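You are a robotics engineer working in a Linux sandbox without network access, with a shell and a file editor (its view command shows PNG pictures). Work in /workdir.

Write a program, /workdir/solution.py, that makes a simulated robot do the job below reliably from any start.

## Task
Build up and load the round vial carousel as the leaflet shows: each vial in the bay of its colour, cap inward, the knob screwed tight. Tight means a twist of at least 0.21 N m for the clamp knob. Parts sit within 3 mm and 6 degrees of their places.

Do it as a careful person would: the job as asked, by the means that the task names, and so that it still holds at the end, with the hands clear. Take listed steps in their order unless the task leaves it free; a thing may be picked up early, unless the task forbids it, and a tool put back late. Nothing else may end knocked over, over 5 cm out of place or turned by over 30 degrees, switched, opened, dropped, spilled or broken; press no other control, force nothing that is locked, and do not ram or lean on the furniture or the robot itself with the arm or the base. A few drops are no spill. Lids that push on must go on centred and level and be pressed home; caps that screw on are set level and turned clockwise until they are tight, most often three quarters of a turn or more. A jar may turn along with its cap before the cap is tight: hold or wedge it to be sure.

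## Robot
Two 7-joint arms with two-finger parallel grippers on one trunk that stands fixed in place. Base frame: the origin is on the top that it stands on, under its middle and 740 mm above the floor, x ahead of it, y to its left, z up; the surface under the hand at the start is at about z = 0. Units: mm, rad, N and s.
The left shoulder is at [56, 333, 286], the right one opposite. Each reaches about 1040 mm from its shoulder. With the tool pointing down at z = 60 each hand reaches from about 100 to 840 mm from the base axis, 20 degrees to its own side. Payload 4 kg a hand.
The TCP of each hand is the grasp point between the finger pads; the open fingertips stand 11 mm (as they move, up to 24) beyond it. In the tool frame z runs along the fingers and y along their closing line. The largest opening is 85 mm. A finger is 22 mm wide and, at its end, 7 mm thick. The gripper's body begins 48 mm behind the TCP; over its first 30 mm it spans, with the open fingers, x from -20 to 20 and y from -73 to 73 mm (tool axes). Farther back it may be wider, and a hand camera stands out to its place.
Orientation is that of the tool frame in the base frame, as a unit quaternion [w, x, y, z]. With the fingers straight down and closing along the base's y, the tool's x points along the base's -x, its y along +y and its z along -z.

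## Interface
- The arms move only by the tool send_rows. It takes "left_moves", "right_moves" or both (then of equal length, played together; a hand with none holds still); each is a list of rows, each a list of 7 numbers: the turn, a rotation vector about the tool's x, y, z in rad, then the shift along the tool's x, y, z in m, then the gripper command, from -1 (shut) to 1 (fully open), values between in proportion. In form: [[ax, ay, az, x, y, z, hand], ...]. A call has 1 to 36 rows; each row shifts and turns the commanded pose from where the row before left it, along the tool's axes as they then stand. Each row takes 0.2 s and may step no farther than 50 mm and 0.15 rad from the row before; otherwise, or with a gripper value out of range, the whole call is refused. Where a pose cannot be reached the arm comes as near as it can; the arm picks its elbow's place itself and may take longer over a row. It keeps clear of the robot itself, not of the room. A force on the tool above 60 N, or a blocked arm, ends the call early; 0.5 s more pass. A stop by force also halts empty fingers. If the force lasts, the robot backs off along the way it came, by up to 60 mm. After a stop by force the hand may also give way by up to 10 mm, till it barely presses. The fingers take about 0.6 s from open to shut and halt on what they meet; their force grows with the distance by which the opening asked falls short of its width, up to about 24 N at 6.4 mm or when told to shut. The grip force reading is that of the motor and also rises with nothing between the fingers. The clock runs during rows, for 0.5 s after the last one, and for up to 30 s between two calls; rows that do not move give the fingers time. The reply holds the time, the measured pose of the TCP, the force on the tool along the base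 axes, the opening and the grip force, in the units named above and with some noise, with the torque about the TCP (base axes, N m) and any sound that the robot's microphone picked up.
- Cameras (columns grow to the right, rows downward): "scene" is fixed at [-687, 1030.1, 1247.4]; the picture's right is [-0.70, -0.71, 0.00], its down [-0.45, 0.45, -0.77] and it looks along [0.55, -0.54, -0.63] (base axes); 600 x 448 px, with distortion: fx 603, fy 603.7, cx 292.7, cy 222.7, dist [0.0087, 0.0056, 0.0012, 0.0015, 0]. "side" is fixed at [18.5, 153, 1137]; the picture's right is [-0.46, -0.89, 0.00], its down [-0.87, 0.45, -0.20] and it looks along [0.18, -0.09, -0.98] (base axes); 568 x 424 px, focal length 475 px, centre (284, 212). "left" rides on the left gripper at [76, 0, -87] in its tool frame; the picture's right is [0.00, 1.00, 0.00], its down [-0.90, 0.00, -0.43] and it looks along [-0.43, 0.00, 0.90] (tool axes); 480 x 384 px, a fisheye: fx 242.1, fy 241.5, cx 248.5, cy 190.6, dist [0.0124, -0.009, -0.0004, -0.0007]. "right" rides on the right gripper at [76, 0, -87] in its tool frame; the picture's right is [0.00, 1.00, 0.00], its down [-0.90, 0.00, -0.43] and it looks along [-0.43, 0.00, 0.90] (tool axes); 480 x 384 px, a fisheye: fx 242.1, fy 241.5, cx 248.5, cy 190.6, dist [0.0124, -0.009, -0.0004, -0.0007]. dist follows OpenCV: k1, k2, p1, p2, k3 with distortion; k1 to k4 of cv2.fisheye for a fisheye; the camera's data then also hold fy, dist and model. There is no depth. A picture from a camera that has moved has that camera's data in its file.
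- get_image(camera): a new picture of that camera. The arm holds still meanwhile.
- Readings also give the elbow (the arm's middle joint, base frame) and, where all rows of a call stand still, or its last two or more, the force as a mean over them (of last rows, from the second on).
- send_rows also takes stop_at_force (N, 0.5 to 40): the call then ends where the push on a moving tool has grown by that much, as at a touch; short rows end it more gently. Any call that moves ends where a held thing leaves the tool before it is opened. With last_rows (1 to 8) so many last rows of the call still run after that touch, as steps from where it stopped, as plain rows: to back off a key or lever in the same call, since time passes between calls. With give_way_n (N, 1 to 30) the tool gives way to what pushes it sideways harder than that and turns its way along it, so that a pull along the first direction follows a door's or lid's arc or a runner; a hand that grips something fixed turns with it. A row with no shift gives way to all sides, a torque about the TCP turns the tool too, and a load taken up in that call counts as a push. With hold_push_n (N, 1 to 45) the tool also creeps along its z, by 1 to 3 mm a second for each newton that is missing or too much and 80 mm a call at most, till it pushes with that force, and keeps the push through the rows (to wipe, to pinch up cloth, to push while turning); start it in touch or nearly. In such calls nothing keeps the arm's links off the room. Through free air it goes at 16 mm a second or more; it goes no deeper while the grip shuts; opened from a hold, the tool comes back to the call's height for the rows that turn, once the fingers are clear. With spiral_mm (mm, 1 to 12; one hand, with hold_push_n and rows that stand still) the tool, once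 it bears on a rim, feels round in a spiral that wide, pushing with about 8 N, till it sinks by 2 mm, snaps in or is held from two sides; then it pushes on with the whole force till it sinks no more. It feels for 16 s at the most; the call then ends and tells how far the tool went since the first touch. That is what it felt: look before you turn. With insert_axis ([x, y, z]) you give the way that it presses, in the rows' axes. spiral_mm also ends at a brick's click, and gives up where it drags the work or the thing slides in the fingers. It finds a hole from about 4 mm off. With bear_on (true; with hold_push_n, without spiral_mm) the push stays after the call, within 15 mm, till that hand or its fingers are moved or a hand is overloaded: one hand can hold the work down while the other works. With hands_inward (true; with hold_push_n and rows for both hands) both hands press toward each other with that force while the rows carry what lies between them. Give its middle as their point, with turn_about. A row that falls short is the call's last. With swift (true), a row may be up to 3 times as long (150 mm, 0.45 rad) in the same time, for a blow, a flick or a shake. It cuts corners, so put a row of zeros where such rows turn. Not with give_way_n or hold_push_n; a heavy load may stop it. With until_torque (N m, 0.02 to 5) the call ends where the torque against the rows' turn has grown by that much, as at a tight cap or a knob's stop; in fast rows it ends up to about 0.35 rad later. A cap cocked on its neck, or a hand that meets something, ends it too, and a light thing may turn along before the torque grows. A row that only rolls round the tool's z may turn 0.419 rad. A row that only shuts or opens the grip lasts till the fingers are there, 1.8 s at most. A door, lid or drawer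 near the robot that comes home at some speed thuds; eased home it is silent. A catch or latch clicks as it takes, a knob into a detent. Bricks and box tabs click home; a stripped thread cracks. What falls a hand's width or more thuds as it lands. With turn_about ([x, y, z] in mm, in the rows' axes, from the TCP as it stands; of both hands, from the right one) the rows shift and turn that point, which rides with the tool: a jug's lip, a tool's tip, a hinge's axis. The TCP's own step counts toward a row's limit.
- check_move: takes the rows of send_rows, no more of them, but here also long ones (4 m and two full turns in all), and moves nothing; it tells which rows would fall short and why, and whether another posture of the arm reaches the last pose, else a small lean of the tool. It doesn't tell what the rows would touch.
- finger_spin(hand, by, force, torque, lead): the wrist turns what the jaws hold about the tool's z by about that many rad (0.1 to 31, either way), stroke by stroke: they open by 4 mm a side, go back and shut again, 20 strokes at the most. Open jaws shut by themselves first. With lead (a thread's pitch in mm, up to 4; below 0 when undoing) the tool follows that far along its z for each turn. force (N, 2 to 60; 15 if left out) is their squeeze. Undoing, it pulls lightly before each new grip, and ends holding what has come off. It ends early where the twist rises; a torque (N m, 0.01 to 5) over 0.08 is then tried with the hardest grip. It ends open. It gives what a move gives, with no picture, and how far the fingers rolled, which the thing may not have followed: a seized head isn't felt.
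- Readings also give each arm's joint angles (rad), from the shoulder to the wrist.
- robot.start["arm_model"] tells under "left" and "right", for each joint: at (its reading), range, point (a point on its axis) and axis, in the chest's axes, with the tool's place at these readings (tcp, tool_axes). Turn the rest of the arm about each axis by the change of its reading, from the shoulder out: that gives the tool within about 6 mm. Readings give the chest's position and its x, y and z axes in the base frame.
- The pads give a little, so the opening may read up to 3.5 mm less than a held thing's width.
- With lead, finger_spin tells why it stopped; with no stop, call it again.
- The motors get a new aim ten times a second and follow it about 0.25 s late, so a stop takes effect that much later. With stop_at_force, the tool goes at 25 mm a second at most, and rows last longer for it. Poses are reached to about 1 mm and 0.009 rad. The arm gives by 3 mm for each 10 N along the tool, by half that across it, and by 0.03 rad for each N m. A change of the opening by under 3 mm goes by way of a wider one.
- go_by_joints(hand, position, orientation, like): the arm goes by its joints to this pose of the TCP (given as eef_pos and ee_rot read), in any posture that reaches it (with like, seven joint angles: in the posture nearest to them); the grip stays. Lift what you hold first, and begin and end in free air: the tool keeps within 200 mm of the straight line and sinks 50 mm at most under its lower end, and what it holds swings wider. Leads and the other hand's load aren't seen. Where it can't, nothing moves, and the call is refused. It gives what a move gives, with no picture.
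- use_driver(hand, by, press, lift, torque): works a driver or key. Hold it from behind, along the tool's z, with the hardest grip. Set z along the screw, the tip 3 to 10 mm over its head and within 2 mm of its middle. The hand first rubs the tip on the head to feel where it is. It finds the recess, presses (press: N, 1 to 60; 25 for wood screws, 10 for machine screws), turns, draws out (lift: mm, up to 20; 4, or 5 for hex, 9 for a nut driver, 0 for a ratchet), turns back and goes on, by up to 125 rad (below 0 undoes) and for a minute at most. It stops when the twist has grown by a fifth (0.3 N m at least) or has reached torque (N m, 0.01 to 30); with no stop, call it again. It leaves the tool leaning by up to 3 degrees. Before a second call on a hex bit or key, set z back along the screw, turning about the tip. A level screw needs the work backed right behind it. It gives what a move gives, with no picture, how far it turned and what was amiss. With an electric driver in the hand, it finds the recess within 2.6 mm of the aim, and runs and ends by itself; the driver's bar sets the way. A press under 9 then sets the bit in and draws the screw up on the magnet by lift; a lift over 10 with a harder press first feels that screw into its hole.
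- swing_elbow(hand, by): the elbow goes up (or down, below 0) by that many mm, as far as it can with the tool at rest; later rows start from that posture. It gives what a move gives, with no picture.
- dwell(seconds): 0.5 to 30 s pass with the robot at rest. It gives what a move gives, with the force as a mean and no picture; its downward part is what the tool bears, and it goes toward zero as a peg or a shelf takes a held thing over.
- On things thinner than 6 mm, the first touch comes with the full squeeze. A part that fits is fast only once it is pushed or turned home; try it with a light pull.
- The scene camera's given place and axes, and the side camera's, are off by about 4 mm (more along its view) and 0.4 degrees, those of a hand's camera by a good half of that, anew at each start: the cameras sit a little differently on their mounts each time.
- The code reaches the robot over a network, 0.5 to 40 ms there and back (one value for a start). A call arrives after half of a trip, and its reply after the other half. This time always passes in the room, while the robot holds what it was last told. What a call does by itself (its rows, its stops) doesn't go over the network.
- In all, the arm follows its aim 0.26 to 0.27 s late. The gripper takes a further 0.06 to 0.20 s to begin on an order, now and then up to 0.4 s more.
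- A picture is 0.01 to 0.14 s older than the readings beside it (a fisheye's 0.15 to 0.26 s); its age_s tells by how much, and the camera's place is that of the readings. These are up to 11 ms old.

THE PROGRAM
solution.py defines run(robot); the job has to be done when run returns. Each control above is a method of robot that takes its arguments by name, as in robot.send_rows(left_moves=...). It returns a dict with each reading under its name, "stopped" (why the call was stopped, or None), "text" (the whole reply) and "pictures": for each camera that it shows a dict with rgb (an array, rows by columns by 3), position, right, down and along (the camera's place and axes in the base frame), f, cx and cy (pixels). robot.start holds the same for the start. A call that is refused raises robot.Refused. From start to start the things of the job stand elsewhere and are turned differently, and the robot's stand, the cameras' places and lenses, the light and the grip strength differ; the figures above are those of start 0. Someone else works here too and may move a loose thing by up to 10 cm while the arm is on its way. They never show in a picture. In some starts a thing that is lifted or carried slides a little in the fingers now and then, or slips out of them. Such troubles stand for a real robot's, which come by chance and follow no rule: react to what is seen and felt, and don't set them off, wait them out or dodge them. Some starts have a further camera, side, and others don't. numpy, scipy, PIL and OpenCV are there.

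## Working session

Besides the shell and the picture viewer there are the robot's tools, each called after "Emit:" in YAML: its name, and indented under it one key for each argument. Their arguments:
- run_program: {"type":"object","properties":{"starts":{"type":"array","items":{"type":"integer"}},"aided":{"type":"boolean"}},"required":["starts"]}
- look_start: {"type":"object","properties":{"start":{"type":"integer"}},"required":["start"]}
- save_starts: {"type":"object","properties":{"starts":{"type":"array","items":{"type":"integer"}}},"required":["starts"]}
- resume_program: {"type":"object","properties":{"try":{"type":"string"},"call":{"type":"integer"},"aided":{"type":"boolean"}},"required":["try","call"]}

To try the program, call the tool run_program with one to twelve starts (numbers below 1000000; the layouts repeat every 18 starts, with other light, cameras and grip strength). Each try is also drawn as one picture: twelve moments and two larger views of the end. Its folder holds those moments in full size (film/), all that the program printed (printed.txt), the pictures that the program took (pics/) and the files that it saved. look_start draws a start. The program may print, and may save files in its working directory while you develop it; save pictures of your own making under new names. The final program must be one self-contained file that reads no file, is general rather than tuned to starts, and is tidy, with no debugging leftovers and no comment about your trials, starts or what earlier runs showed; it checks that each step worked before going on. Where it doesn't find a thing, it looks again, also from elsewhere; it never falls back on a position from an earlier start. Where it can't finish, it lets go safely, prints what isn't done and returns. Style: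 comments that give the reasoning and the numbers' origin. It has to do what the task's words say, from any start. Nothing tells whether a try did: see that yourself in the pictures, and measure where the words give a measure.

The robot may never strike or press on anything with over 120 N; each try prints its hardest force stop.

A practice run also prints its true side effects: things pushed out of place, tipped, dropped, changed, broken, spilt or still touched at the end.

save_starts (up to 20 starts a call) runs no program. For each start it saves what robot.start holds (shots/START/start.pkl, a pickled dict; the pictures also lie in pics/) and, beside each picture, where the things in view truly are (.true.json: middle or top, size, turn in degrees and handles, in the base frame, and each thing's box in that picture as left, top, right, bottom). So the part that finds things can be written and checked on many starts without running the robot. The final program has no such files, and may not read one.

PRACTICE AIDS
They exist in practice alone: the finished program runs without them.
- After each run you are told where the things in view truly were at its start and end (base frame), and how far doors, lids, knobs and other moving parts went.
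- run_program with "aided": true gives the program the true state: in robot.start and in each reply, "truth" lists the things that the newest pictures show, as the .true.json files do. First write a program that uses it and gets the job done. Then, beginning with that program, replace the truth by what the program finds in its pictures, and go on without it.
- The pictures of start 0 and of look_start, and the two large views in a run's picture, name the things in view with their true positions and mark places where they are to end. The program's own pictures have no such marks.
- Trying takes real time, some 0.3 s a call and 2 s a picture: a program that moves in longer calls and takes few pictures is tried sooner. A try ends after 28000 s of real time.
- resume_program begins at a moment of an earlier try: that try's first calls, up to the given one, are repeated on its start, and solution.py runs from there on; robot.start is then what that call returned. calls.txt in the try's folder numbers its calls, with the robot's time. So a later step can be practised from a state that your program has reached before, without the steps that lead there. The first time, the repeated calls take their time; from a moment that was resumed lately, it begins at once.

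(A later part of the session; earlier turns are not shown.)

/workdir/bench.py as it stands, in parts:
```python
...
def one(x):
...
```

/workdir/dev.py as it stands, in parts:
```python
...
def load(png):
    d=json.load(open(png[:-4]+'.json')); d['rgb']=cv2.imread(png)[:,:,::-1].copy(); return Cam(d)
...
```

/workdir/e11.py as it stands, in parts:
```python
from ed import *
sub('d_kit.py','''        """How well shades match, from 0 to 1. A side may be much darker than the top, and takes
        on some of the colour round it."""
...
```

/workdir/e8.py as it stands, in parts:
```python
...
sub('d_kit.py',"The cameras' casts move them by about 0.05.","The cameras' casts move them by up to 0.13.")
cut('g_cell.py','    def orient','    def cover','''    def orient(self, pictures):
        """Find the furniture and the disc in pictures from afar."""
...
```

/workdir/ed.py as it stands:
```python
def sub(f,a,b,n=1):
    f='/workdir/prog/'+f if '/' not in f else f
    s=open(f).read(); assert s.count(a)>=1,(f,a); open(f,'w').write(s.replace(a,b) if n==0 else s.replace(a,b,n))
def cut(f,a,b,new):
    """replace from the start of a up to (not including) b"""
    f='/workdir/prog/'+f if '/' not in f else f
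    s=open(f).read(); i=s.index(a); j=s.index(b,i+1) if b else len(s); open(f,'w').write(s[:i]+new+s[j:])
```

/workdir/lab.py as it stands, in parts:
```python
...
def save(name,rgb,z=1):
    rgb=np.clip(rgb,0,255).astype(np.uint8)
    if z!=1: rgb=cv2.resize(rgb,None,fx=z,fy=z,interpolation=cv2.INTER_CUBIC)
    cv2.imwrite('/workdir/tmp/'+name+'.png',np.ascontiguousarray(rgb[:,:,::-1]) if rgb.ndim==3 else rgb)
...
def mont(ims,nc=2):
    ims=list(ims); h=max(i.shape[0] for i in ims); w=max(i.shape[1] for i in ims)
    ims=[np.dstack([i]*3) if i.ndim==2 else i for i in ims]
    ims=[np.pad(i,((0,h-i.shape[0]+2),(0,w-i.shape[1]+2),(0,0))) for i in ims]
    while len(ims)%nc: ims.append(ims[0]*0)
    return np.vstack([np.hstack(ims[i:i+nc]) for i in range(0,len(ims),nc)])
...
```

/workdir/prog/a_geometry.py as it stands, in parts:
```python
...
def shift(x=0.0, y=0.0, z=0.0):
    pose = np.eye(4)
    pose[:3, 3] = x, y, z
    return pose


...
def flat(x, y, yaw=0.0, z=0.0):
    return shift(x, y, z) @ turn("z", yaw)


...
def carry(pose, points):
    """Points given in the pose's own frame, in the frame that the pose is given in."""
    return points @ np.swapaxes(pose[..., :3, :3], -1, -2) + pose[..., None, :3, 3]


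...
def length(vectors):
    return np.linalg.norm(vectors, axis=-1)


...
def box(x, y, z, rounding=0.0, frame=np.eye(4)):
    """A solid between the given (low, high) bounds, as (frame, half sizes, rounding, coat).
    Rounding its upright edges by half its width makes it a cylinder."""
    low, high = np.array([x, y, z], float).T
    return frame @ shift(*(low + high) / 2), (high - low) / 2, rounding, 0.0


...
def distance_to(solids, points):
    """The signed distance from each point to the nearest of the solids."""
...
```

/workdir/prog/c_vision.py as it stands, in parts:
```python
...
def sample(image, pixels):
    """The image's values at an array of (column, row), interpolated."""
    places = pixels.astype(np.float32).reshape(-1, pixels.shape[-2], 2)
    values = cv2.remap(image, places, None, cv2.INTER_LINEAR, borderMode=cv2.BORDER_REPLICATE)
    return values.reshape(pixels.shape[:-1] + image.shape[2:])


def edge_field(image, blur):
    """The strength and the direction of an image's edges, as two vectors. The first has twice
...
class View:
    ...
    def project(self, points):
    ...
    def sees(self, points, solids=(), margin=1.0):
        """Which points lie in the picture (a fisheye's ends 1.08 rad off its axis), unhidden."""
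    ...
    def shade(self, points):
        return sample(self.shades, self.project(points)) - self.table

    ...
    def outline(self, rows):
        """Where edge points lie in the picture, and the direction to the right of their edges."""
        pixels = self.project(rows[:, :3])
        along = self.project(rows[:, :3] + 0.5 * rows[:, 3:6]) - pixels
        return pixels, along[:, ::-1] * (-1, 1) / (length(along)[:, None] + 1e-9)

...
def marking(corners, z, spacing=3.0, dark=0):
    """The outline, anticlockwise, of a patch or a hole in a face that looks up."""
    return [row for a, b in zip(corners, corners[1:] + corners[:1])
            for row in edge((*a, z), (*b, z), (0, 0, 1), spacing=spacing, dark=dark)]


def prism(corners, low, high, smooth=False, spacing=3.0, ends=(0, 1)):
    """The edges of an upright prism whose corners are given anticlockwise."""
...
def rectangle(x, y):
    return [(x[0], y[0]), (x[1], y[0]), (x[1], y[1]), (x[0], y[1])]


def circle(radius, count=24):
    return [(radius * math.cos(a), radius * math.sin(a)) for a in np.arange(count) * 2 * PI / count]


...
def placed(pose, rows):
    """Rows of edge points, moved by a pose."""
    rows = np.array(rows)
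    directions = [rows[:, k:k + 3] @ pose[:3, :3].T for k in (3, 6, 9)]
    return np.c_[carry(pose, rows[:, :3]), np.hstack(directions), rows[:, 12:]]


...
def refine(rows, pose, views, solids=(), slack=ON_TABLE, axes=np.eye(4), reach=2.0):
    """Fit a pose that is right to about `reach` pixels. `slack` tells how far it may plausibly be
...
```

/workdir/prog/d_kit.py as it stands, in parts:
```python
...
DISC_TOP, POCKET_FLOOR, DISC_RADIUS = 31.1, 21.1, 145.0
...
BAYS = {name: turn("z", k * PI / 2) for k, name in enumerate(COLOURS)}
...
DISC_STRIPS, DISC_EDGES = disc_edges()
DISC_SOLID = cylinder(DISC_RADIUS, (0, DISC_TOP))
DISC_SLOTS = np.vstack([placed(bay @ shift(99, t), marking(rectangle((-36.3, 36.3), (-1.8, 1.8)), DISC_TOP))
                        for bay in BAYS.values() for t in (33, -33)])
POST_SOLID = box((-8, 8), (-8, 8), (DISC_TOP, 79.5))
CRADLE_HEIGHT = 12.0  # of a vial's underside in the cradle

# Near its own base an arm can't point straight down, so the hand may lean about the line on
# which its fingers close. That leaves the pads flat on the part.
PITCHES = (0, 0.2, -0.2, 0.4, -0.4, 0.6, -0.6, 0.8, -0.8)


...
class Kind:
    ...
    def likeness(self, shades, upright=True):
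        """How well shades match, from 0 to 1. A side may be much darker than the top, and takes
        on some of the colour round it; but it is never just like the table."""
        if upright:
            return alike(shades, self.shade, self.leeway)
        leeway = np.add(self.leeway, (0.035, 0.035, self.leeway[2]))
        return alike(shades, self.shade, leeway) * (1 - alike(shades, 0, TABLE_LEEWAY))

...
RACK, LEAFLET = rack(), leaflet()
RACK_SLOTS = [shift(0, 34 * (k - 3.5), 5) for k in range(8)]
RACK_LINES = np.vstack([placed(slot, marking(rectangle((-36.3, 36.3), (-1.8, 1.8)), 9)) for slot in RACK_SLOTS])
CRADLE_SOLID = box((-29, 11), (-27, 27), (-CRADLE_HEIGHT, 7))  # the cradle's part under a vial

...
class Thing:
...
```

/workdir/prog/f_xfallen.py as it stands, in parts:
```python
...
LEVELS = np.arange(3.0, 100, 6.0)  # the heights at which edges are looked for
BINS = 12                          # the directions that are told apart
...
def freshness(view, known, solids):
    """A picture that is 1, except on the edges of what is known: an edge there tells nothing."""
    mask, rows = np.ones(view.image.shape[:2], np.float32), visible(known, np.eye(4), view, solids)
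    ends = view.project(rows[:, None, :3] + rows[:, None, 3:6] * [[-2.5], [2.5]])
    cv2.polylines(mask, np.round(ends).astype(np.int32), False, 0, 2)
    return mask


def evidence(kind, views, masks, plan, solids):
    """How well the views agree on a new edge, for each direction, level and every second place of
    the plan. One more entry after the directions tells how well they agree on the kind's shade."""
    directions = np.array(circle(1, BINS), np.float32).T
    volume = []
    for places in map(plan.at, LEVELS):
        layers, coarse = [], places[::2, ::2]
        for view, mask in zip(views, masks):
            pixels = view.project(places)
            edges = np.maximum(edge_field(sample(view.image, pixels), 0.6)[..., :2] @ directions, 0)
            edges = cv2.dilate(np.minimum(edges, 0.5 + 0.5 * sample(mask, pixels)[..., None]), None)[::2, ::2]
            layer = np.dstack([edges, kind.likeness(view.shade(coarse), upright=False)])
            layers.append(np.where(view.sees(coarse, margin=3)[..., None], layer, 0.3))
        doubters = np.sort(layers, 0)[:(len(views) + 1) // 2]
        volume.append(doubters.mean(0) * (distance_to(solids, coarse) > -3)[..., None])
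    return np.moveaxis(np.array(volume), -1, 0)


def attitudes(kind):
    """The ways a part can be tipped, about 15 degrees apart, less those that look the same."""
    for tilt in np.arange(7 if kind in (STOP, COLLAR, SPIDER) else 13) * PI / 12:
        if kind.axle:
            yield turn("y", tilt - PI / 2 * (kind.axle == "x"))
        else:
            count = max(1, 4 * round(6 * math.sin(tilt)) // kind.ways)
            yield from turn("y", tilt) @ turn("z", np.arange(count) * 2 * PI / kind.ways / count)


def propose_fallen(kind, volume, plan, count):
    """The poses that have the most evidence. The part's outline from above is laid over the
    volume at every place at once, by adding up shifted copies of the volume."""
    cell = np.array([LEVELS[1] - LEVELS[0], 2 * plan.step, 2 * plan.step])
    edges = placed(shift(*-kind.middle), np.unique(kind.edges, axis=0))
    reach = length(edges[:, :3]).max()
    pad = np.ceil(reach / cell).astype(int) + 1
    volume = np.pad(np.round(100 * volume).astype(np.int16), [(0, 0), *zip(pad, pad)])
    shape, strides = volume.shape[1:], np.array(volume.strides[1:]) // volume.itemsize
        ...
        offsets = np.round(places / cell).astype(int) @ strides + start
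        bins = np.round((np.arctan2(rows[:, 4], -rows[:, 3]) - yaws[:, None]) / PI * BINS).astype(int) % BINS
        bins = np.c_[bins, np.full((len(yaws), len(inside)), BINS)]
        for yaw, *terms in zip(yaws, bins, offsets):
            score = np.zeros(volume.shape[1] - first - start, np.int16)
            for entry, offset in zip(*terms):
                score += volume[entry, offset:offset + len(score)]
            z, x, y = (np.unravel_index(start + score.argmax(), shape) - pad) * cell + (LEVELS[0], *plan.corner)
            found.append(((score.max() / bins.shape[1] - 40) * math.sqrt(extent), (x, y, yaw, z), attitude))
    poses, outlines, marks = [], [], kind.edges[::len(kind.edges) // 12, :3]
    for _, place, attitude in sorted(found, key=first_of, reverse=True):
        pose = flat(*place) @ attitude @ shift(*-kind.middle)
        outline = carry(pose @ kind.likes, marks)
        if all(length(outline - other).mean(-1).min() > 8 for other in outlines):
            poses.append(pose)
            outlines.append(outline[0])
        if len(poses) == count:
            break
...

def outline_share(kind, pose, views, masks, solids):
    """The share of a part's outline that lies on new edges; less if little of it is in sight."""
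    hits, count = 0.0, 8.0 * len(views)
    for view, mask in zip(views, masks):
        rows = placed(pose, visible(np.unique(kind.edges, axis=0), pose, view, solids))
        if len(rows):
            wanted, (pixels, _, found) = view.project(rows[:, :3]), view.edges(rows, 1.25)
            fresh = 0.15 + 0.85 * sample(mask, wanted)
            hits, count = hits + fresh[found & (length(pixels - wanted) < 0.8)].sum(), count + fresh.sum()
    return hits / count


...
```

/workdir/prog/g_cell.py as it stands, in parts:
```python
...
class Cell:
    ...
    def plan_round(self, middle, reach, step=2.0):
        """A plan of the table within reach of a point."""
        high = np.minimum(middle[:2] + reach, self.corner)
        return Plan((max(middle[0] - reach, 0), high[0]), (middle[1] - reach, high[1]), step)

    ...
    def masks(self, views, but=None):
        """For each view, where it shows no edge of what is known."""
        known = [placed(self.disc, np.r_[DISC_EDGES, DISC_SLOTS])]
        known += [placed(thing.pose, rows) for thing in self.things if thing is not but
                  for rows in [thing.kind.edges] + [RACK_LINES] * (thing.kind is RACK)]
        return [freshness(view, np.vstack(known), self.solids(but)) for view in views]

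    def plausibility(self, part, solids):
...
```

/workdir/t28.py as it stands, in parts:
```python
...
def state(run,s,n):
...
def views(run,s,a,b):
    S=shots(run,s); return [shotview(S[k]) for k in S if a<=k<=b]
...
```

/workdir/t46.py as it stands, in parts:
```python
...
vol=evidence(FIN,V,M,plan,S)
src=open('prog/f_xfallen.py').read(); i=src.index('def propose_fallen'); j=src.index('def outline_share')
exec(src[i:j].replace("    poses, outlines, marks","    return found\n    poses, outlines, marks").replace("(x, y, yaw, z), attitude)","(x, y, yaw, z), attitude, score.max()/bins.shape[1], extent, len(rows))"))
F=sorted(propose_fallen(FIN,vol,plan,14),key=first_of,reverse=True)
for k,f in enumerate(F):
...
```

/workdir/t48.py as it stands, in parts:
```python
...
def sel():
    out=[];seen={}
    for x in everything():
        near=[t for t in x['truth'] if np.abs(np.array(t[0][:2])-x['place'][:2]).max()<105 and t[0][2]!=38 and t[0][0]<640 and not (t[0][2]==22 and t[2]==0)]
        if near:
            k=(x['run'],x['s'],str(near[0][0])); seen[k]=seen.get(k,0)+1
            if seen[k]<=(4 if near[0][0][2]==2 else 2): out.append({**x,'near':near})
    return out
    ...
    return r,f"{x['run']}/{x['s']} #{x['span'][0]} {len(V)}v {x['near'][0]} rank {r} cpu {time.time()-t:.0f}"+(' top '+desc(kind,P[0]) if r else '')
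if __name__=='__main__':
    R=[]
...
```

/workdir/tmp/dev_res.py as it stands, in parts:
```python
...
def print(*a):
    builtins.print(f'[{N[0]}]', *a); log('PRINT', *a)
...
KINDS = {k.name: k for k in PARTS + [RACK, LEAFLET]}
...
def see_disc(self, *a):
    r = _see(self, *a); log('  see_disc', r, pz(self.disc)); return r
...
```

View /workdir/tmp/a.png

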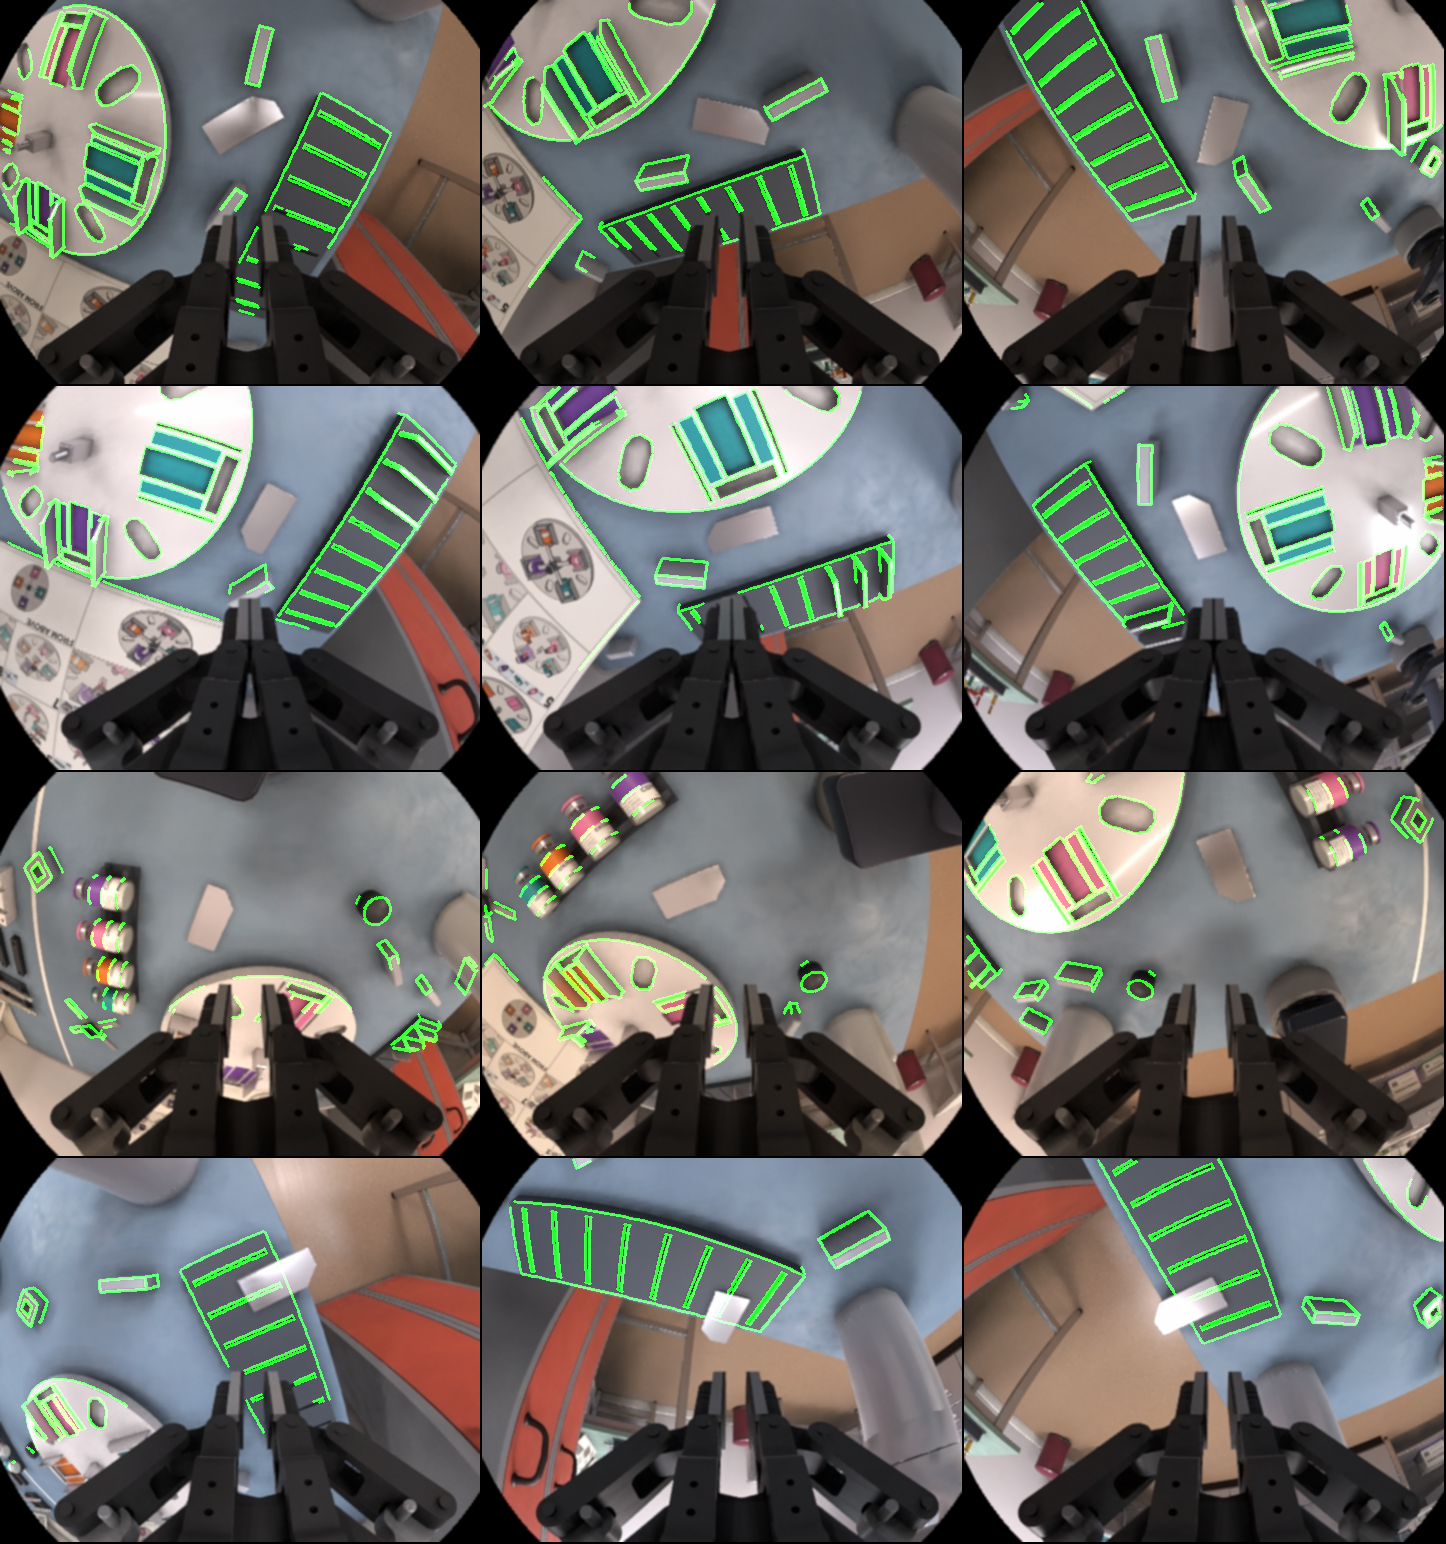

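```bash
cd /workdir && export OMP_NUM_THREADS=1 OPENBLAS_NUM_THREADS=1; cat > e12.py <<'EOF'
from ed import *
sub('d_kit.py','''DISC_SLOTS = np.vstack([placed(bay @ shift(99, t), marking(rectangle((-36.3, 36.3), (-1.8, 1.8)), DISC_TOP))
                        for bay in BAYS.values() for t in (33, -33)])
POST_SOLID = box((-8, 8), (-8, 8), (DISC_TOP, 79.5))
''','''POST_SOLID = box((-8, 8), (-8, 8), (DISC_TOP, 79.5))
SLOT = rectangle((-36.3, 36.3), (-1.8, 1.8))  # for a fin, in the disc and in the rack
# The disc's other lines, which are too faint or too unsteady to measure it by.
DISC_LINES = np.vstack([placed(bay @ shift(99, t), marking(SLOT, DISC_TOP)) for bay in BAYS.values() for t in (33, -33)]
                       + [prism(circle(DISC_RADIUS, 160), 0, DISC_TOP, smooth=True, ends=(0,)),
                          prism(rectangle((-8, 8), (-8, 8)), DISC_TOP, 63)])
''')
sub('d_kit.py','''RACK_LINES = np.vstack([placed(slot, marking(rectangle((-36.3, 36.3), (-1.8, 1.8)), 9)) for slot in RACK_SLOTS])
''','''RACK_LINES = np.vstack([placed(slot, marking(SLOT, 9)) for slot in RACK_SLOTS]
                       + [prism(rectangle((-43, 43), (-137, 137)), 0, 14, ends=(0,))])
''')
sub('g_cell.py','DISC_SLOTS','DISC_LINES')
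sub('f_xfallen.py','0.5 + 0.5 * sample(mask, pixels)','0.15 + 0.85 * sample(mask, pixels)')
sub('f_xfallen.py','(distance_to(solids, coarse) > -3)','(distance_to(solids, coarse) > -2.5)')
EOF
python3 e12.py; time python3 t48.py
```

```text
20/5 #117 4v ([451.0, 316.0, 31.0], -119.0, 0) rank 1 cpu 5 top [441.9 313.2  27. ] yaw 58 tilt 150
21/14 #566 4v ([236.0, 356.0, 22.0], -90.0, 7) rank 99 cpu 5 top [276.5 356.4  15. ] yaw -90 tilt 150
21/14 #581 4v ([236.0, 356.0, 22.0], -90.0, 7) rank 18 cpu 5 top [277.1 354.6  15. ] yaw -90 tilt 150
26/1004 #302 4v ([270.0, 259.0, 2.0], -36.0, 90) rank 20 cpu 6 top [230.5 358.2  27. ] yaw -90 tilt 30
26/1004 #316 4v ([270.0, 259.0, 2.0], -36.0, 90) rank 99 cpu 5 top [231.8 353.9  33. ] yaw 90 tilt 15
26/1004 #328 4v ([270.0, 259.0, 2.0], -36.0, 90) rank 19 cpu 5 top [229.5 356.7  27. ] yaw -90 tilt 30
26/1004 #340 4v ([270.0, 259.0, 2.0], -36.0, 90) rank 99 cpu 5 top [246.3 356.6  27. ] yaw 90 tilt 30
26/1029 #198 4v ([377.0, 296.0, 2.0], 176.0, 90) rank 10 cpu 6 top [338.  249.7  33. ] yaw -174 tilt 30
26/1029 #210 4v ([377.0, 296.0, 2.0], 176.0, 90) rank 99 cpu 6 top [317.7 212.5  45. ] yaw -90 tilt 30
26/1029 #491 4v ([173.0, -41.0, 2.0], 1.0, 90) rank 2 cpu 6 top [ 253.8 -148.3   21. ] yaw -13 tilt 15
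26/1029 #503 4v ([173.0, -41.0, 2.0], 1.0, 90) rank 99 cpu 6 top [ 311.7 -191.6   27. ] yaw 77 tilt 120
26/1029 #568 4v ([377.0, 296.0, 2.0], 176.0, 90) rank 99 cpu 7 top [358.8 256.7  15. ] yaw 180 tilt 165
26/1029 #640 4v ([173.0, -41.0, 2.0], 1.0, 90) rank 2 cpu 7 top [264.8   2.7  33. ] yaw 141 tilt 15
26/1029 #764 4v ([248.0, 329.0, 17.0], -124.0, 0) rank 1 cpu 6 top [315.  212.5  45. ] yaw -90 tilt 30
26/1029 #778 4v ([248.0, 329.0, 17.0], -124.0, 0) rank 12 cpu 6 top [253.  403.8  27. ] yaw 90 tilt 30
26/1029 #920 4v ([377.0, 296.0, 2.0], 176.0, 90) rank 99 cpu 6 top [385.6 211.8  45. ] yaw -90 tilt 30
26/1051 #272 4v ([356.0, 428.0, 31.0], -124.0, 0) rank 6 cpu 6 top [307.4 454.3  15. ] yaw 90 tilt 150
26/1051 #341 4v ([192.0, 35.0, 2.0], -1.0, 90) rank 1 cpu 6 top [232.3 -43.8  21. ] yaw -167 tilt 15
26/1051 #353 4v ([192.0, 35.0, 2.0], -1.0, 90) rank 3 cpu 6 top [290.   37.9  33. ] yaw 148 tilt 15
26/1051 #494 4v ([192.0, 35.0, 2.0], -1.0, 90) rank 99 cpu 6 top [215.9 -45.8  27. ] yaw 13 tilt 15
26/1051 #506 4v ([192.0, 35.0, 2.0], -1.0, 90) rank 1 cpu 6 top [195.   25.7  15. ] yaw 180 tilt 30
26/1057 #393 4v ([224.0, 395.0, 16.0], -86.0, 90) rank 12 cpu 5 top [262.3 361.3  33. ] yaw -90 tilt 15
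26/1057 #408 4v ([224.0, 395.0, 16.0], -86.0, 90) rank 9 cpu 4 top [208.8 359.1  27. ] yaw -90 tilt 30
27/1051 #241 4v ([285.0, 370.0, 2.0], -142.0, 90) rank 7 cpu 6 top [295.3 414.3   9. ] yaw 180 tilt 150
27/1051 #265 4v ([285.0, 370.0, 2.0], -142.0, 90) rank 99 cpu 5 top [363.7 458.   27. ] yaw -90 tilt 30
27/1051 #298 4v ([285.0, 370.0, 2.0], -142.0, 90) rank 99 cpu 5 top [277.5 451.1  15. ] yaw -90 tilt 150
[0, 0, 0, 0, 1, 0, 99, 18, 20, 99, 19, 99, 10, 99, 2, 99, 99, 2, 1, 12, 99, 0, 0, 0, 6, 1, 3, 99, 1, 0, 0, 0, 0, 0, 0, 12, 9, 7, 99, 99]
real	1m51.388s
user	3m28.410s
sys	0m3.726s
```

```bash
cd /workdir && export OMP_NUM_THREADS=1 OPENBLAS_NUM_THREADS=1; cat > e13.py <<'EOF'
from ed import *
cut('f_xfallen.py','def evidence(','def attitudes(','''def new_edges(view, mask):
    """A picture that is 1 within a pixel of the crest of a new edge, and 0.2 at that of a known one.
    A step of a tenth in any colour starts a crest; grain and the slopes of shadows make none."""
    crests = cv2.Canny(np.uint8(97 * np.log1p(view.image / 20)), 15, 25, L2gradient=True) > 0
    return cv2.dilate(crests * (0.2 + 0.8 * mask), None)


def evidence(kind, views, masks, plan, solids):
    """How well the views agree on a new edge, for each direction, level and every second place of
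    the plan. One more entry after the directions tells how well they agree on the kind's shade."""
    directions = np.array(circle(1, BINS), np.float32).T
    volume, crests = [], list(map(new_edges, views, masks))
    for places in map(plan.at, LEVELS):
        layers, coarse = [], places[::2, ::2]
        for view, crest in zip(views, crests):
            pixels = view.project(places)
            edges = np.clip(1.5 * edge_field(sample(view.image, pixels), 0.6)[..., :2] @ directions, 0, 1)
            edges = cv2.dilate(edges * sample(crest, pixels)[..., None], None)[::2, ::2]
            layer = np.dstack([edges, kind.likeness(view.shade(coarse), upright=False)])
            layers.append(np.where(view.sees(coarse, margin=3)[..., None], layer, 0.3))
        doubters = np.sort(layers, 0)[:(len(views) + 1) // 2]
        volume.append(doubters.mean(0) * (distance_to(solids, coarse) > -2.5)[..., None])
    return np.moveaxis(np.array(volume), -1, 0)


''')
EOF
python3 e13.py; time python3 t48.py; cat > t49.py <<'EOF'
from t48 import *
ims=[]
for key in ((26,1004,302),(26,1029,210),(26,1051,494)):
    x=[x for x in sel() if (x['run'],x['s'],x['span'][0])==key][0]
    c=state(x['run'],x['s'],x['st']); V=views(x['run'],x['s'],*x['span']); c.see_disc(V); M=c.masks(V)
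    for v,m in list(zip(V,M))[:3]: ims.append(255*new_edges(v,m))
save('a',mont(ims,3))
EOF
python3 t49.py
```

```text
21/14 #566 4v ([236.0, 356.0, 22.0], -90.0, 7) rank 20 cpu 6 top [276.5 356.4  15. ] yaw -90 tilt 150
21/14 #581 4v ([236.0, 356.0, 22.0], -90.0, 7) rank 99 cpu 5 top [277.1 354.6  15. ] yaw 90 tilt 150
26/1004 #316 4v ([270.0, 259.0, 2.0], -36.0, 90) rank 99 cpu 5 top [231.8 353.9  33. ] yaw 90 tilt 15
26/1004 #340 4v ([270.0, 259.0, 2.0], -36.0, 90) rank 21 cpu 5 top [345.3 350.6  15. ] yaw 90 tilt 150
26/1029 #491 4v ([173.0, -41.0, 2.0], 1.0, 90) rank 1 cpu 7 top [ 253.8 -148.3   21. ] yaw -13 tilt 15
26/1029 #503 4v ([173.0, -41.0, 2.0], 1.0, 90) rank 99 cpu 6 top [ 185.7 -248.6   15. ] yaw -0 tilt 30
26/1029 #764 4v ([248.0, 329.0, 17.0], -124.0, 0) rank 2 cpu 6 top [252.  326.5   9. ] yaw -122 tilt 150
26/1029 #778 4v ([248.0, 329.0, 17.0], -124.0, 0) rank 1 cpu 6 top [250.  322.8   9. ] yaw -122 tilt 150
26/1051 #494 4v ([192.0, 35.0, 2.0], -1.0, 90) rank 5 cpu 6 top [227.9 -36.8  21. ] yaw -174 tilt 15
26/1057 #393 4v ([224.0, 395.0, 16.0], -86.0, 90) rank 2 cpu 5 top [232.3 379.3  27. ] yaw 96 tilt 30
26/1057 #408 4v ([224.0, 395.0, 16.0], -86.0, 90) rank 2 cpu 4 top [229.8 395.1  27. ] yaw -84 tilt 30
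27/1051 #265 4v ([285.0, 370.0, 2.0], -142.0, 90) rank 7 cpu 5 top [447.7 527.   15. ] yaw -0 tilt 30
27/1051 #298 4v ([285.0, 370.0, 2.0], -142.0, 90) rank 16 cpu 5 top [262.5 454.1  21. ] yaw -91 tilt 150
[0, 0, 0, 0, 0, 0, 20, 99, 0, 99, 0, 21, 0, 0, 1, 99, 0, 0, 2, 1, 0, 0, 0, 0, 0, 0, 0, 5, 0, 0, 0, 0, 0, 0, 0, 2, 2, 0, 7, 16]
real	1m53.263s
user	3m32.724s
sys	0m2.988s
```

View /workdir/tmp/a.png

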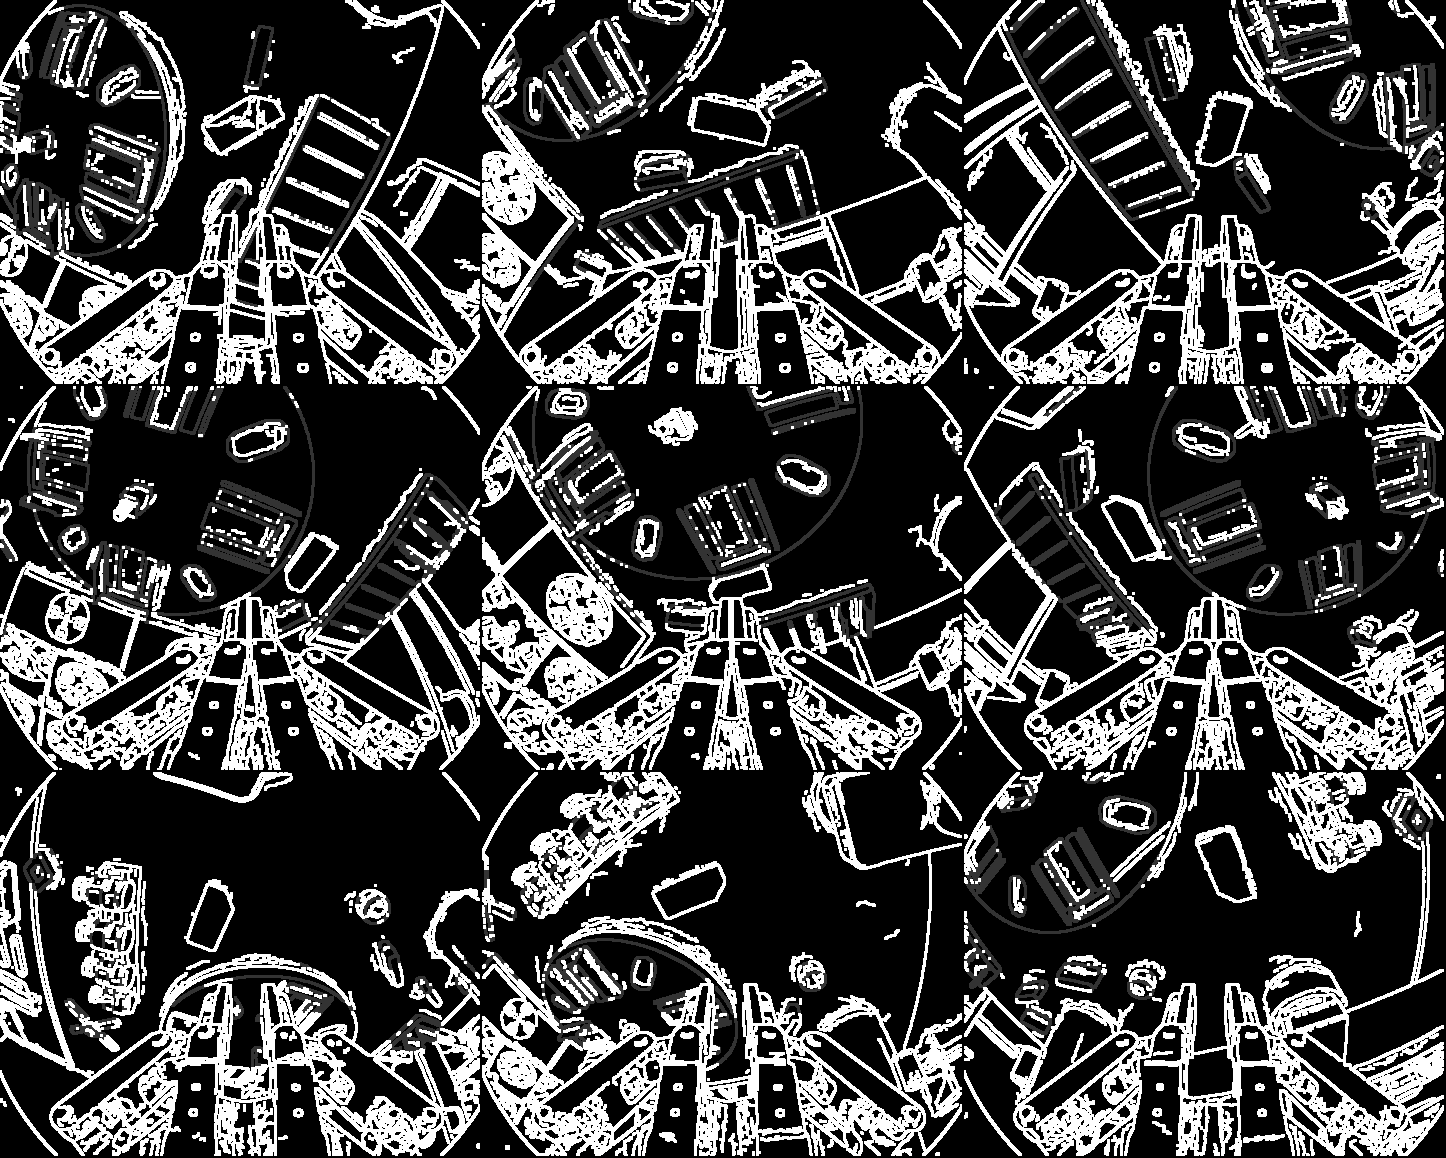

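```bash
cd /workdir && export OMP_NUM_THREADS=1 OPENBLAS_NUM_THREADS=1; cat > e14.py <<'EOF'
from ed import *
sub('g_cell.py','''        """For each view, where it shows no edge of what is known."""
        known = [placed(self.disc, np.r_[DISC_EDGES, DISC_LINES])]
        known += [placed(thing.pose, rows) for thing in self.things if thing is not but
                  for rows in [thing.kind.edges] + [RACK_LINES] * (thing.kind is RACK)]
        return [freshness(view, np.vstack(known), self.solids(but)) for view in views]
''','''        """For each view, where it shows no edge of what is known. The rack's many lines are first
        fitted to these very views, since they are masked only to within a pixel or two."""
        things = [thing for thing in self.things if thing is not but]
        solids = [solid for thing in things for solid in thing.solids()]
        known = [placed(self.disc, np.r_[DISC_EDGES, DISC_LINES])]
        for thing in things:
            rows, pose = thing.kind.edges, thing.pose
            if thing.kind is RACK:
                rows, pose = np.r_[rows, RACK_LINES], refine(rows, pose, views, solids, reach=4.0)[0]
            known.append(placed(pose, rows))
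        return [freshness(view, np.vstack(known), solids) for view in views]
''')
EOF
python3 e14.py
cat > t50.py <<'EOF'
from t48 import *
src=open('prog/f_xfallen.py').read(); i=src.index('def propose_fallen'); j=src.index('def outline_share')
exec(src[i:j].replace("    poses, outlines, marks","    return found\n    poses, outlines, marks").replace("(x, y, yaw, z), attitude)","(x, y, yaw, z), attitude, score.max()/bins.shape[1], extent, abs(np.exp(2j*np.arctan2(rows[:,4],rows[:,3])).mean()))"))
def job(x):
    c=state(x['run'],x['s'],x['st']); V=views(x['run'],x['s'],*x['span']); kind=KINDS[x['kind']]
    if length(np.array(x['place'])-c.disc[:3,3])<220: c.see_disc(V)
    plan=c.plan_round(np.array(x['place'],float),130,1.5)
    return x,propose_fallen(kind,evidence(kind,V,c.masks(V),plan,c.solids()),plan,30),c.solids()
if __name__=='__main__': pickle.dump(Pool(2).map(job,sel()),open('tmp/found.pkl','wb'))
EOF
time python3 t50.py
cat > t51.py <<'EOF'
from t48 import *
D=pickle.load(open('tmp/found.pkl','rb'))
def pick(kind,F,key,limit,count=30):
    poses,outlines,marks=[],[],kind.edges[::len(kind.edges)//12,:3]; mids=[]
    for f in sorted(F,key=key,reverse=True)[:1500]:
        m=np.array(f[1])[[0,1,3]]
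        if sum(length(m-o)<30 for o in mids)>=limit: continue
        pose=flat(*f[1])@f[2]@shift(*-kind.middle); outline=carry(pose@kind.likes,marks)
        if all(length(outline-o).mean(-1).min()>8 for o in outlines): poses.append(pose); outlines.append(outline[0]); mids.append(m)
        if len(poses)==count: break
    return poses
def ev(key,limit):
    R=[]
    for x,F,_ in D:
        kind=KINDS[x['kind']]
        good=lambda p: any(length(Thing(kind,p).middle-t[0])<9 and abs(np.degrees(np.arccos(min(1,abs(p[2,2]))))-min(t[2],180-t[2]))<35 for t in x['near'])
        R.append(next((k for k,p in enumerate(pick(kind,F,key,limit)) if good(p)),99))
    return ' '.join(map(str,R))
fd=lambda f: np.abs(f[2][2,:3]).max()>0.99
for name,key in dict(old=lambda f:f[0],b25=lambda f:(f[3]-25)*f[4]**.5,fd=lambda f:(f[3]-30)*f[4]**.5*(1+.3*fd(f)),an=lambda f:(f[3]-30-12*f[5])*f[4]**.5,both=lambda f:(f[3]-30-12*f[5]+8*fd(f))*f[4]**.5,fd2=lambda f:(f[3]-40+12*fd(f))*f[4]**.5).items():
    for limit in (99,3): print(name,limit,ev(key,limit))
print([(x['s'],x['span'][0]) for x,_,_ in D])
EOF
python3 t51.py
```

```text
old 99 0 0 0 0 0 0 28 99 0 0 0 0 0 0 1 99 0 0 2 1 0 0 0 0 0 0 0 5 0 0 0 0 0 0 0 0 2 0 7 14
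old 3 0 0 0 0 0 0 6 7 0 0 0 0 0 0 1 28 0 0 2 1 0 0 0 0 0 0 0 3 0 0 0 0 0 0 0 0 2 0 5 99
b25 99 0 0 0 0 0 0 23 99 0 0 0 0 0 0 1 99 0 0 2 1 0 0 0 0 0 0 0 5 0 0 0 0 0 0 0 0 2 0 7 14
b25 3 0 0 0 0 0 0 6 7 0 0 0 0 0 0 1 27 0 0 2 1 0 0 0 0 0 0 0 3 0 0 0 0 0 0 0 0 2 0 5 99
fd 99 0 0 0 0 0 0 24 99 0 0 0 0 0 0 0 99 0 0 2 1 0 0 0 0 0 0 0 0 0 0 0 0 0 0 0 0 0 0 4 3
fd 3 0 0 0 0 0 0 6 7 0 0 0 0 0 0 0 12 0 0 2 1 0 0 0 0 0 0 0 0 0 0 0 0 0 0 0 0 0 0 4 3
an 99 0 0 0 0 0 0 99 99 0 0 0 0 0 0 0 99 0 0 2 1 0 0 0 0 0 0 0 0 0 0 0 0 0 0 0 0 0 0 5 4
an 3 0 0 0 0 0 0 99 7 0 0 0 0 0 0 0 14 0 0 2 1 0 0 0 0 0 0 0 0 0 0 0 0 0 0 0 0 0 0 4 3
both 99 0 0 0 0 0 0 99 99 0 0 0 0 0 0 0 6 0 0 2 1 0 0 0 0 0 0 0 0 0 0 0 0 0 0 0 0 0 0 2 0
both 3 0 0 0 0 0 0 99 99 0 0 0 0 0 0 0 5 0 0 2 1 0 0 0 0 0 0 0 0 0 0 0 0 0 0 0 0 0 0 2 0
fd2 99 0 0 0 0 0 0 99 99 0 0 0 0 0 0 0 8 0 0 2 1 0 0 0 0 0 0 0 0 0 0 0 0 0 0 0 0 0 0 3 2
fd2 3 0 0 0 0 0 0 99 7 0 0 0 0 0 0 0 7 0 0 2 1 0 0 0 0 0 0 0 0 0 0 0 0 0 0 0 0 0 0 3 2
[(12, 446), (12, 458), (3, 457), (3, 469), (5, 117), (5, 129), (14, 566), (14, 581), (1004, 302), (1004, 316), (1004, 328), (1004, 340), (1029, 198), (1029, 210), (1029, 491), (1029, 503), (1029, 568), (1029, 640), (1029, 764), (1029, 778), (1029, 920), (1046, 360), (1046, 372), (1051, 260), (1051, 272), (1051, 341), (1051, 353), (1051, 494), (1051, 506), (1051, 858), (1051, 870), (1057, 307), (1057, 321), (1057, 350), (1057, 365), (1057, 393), (1057, 408), (1051, 241), (1051, 265), (1051, 298)]
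real	2m2.864s
user	3m30.950s
sys	0m3.512s
```

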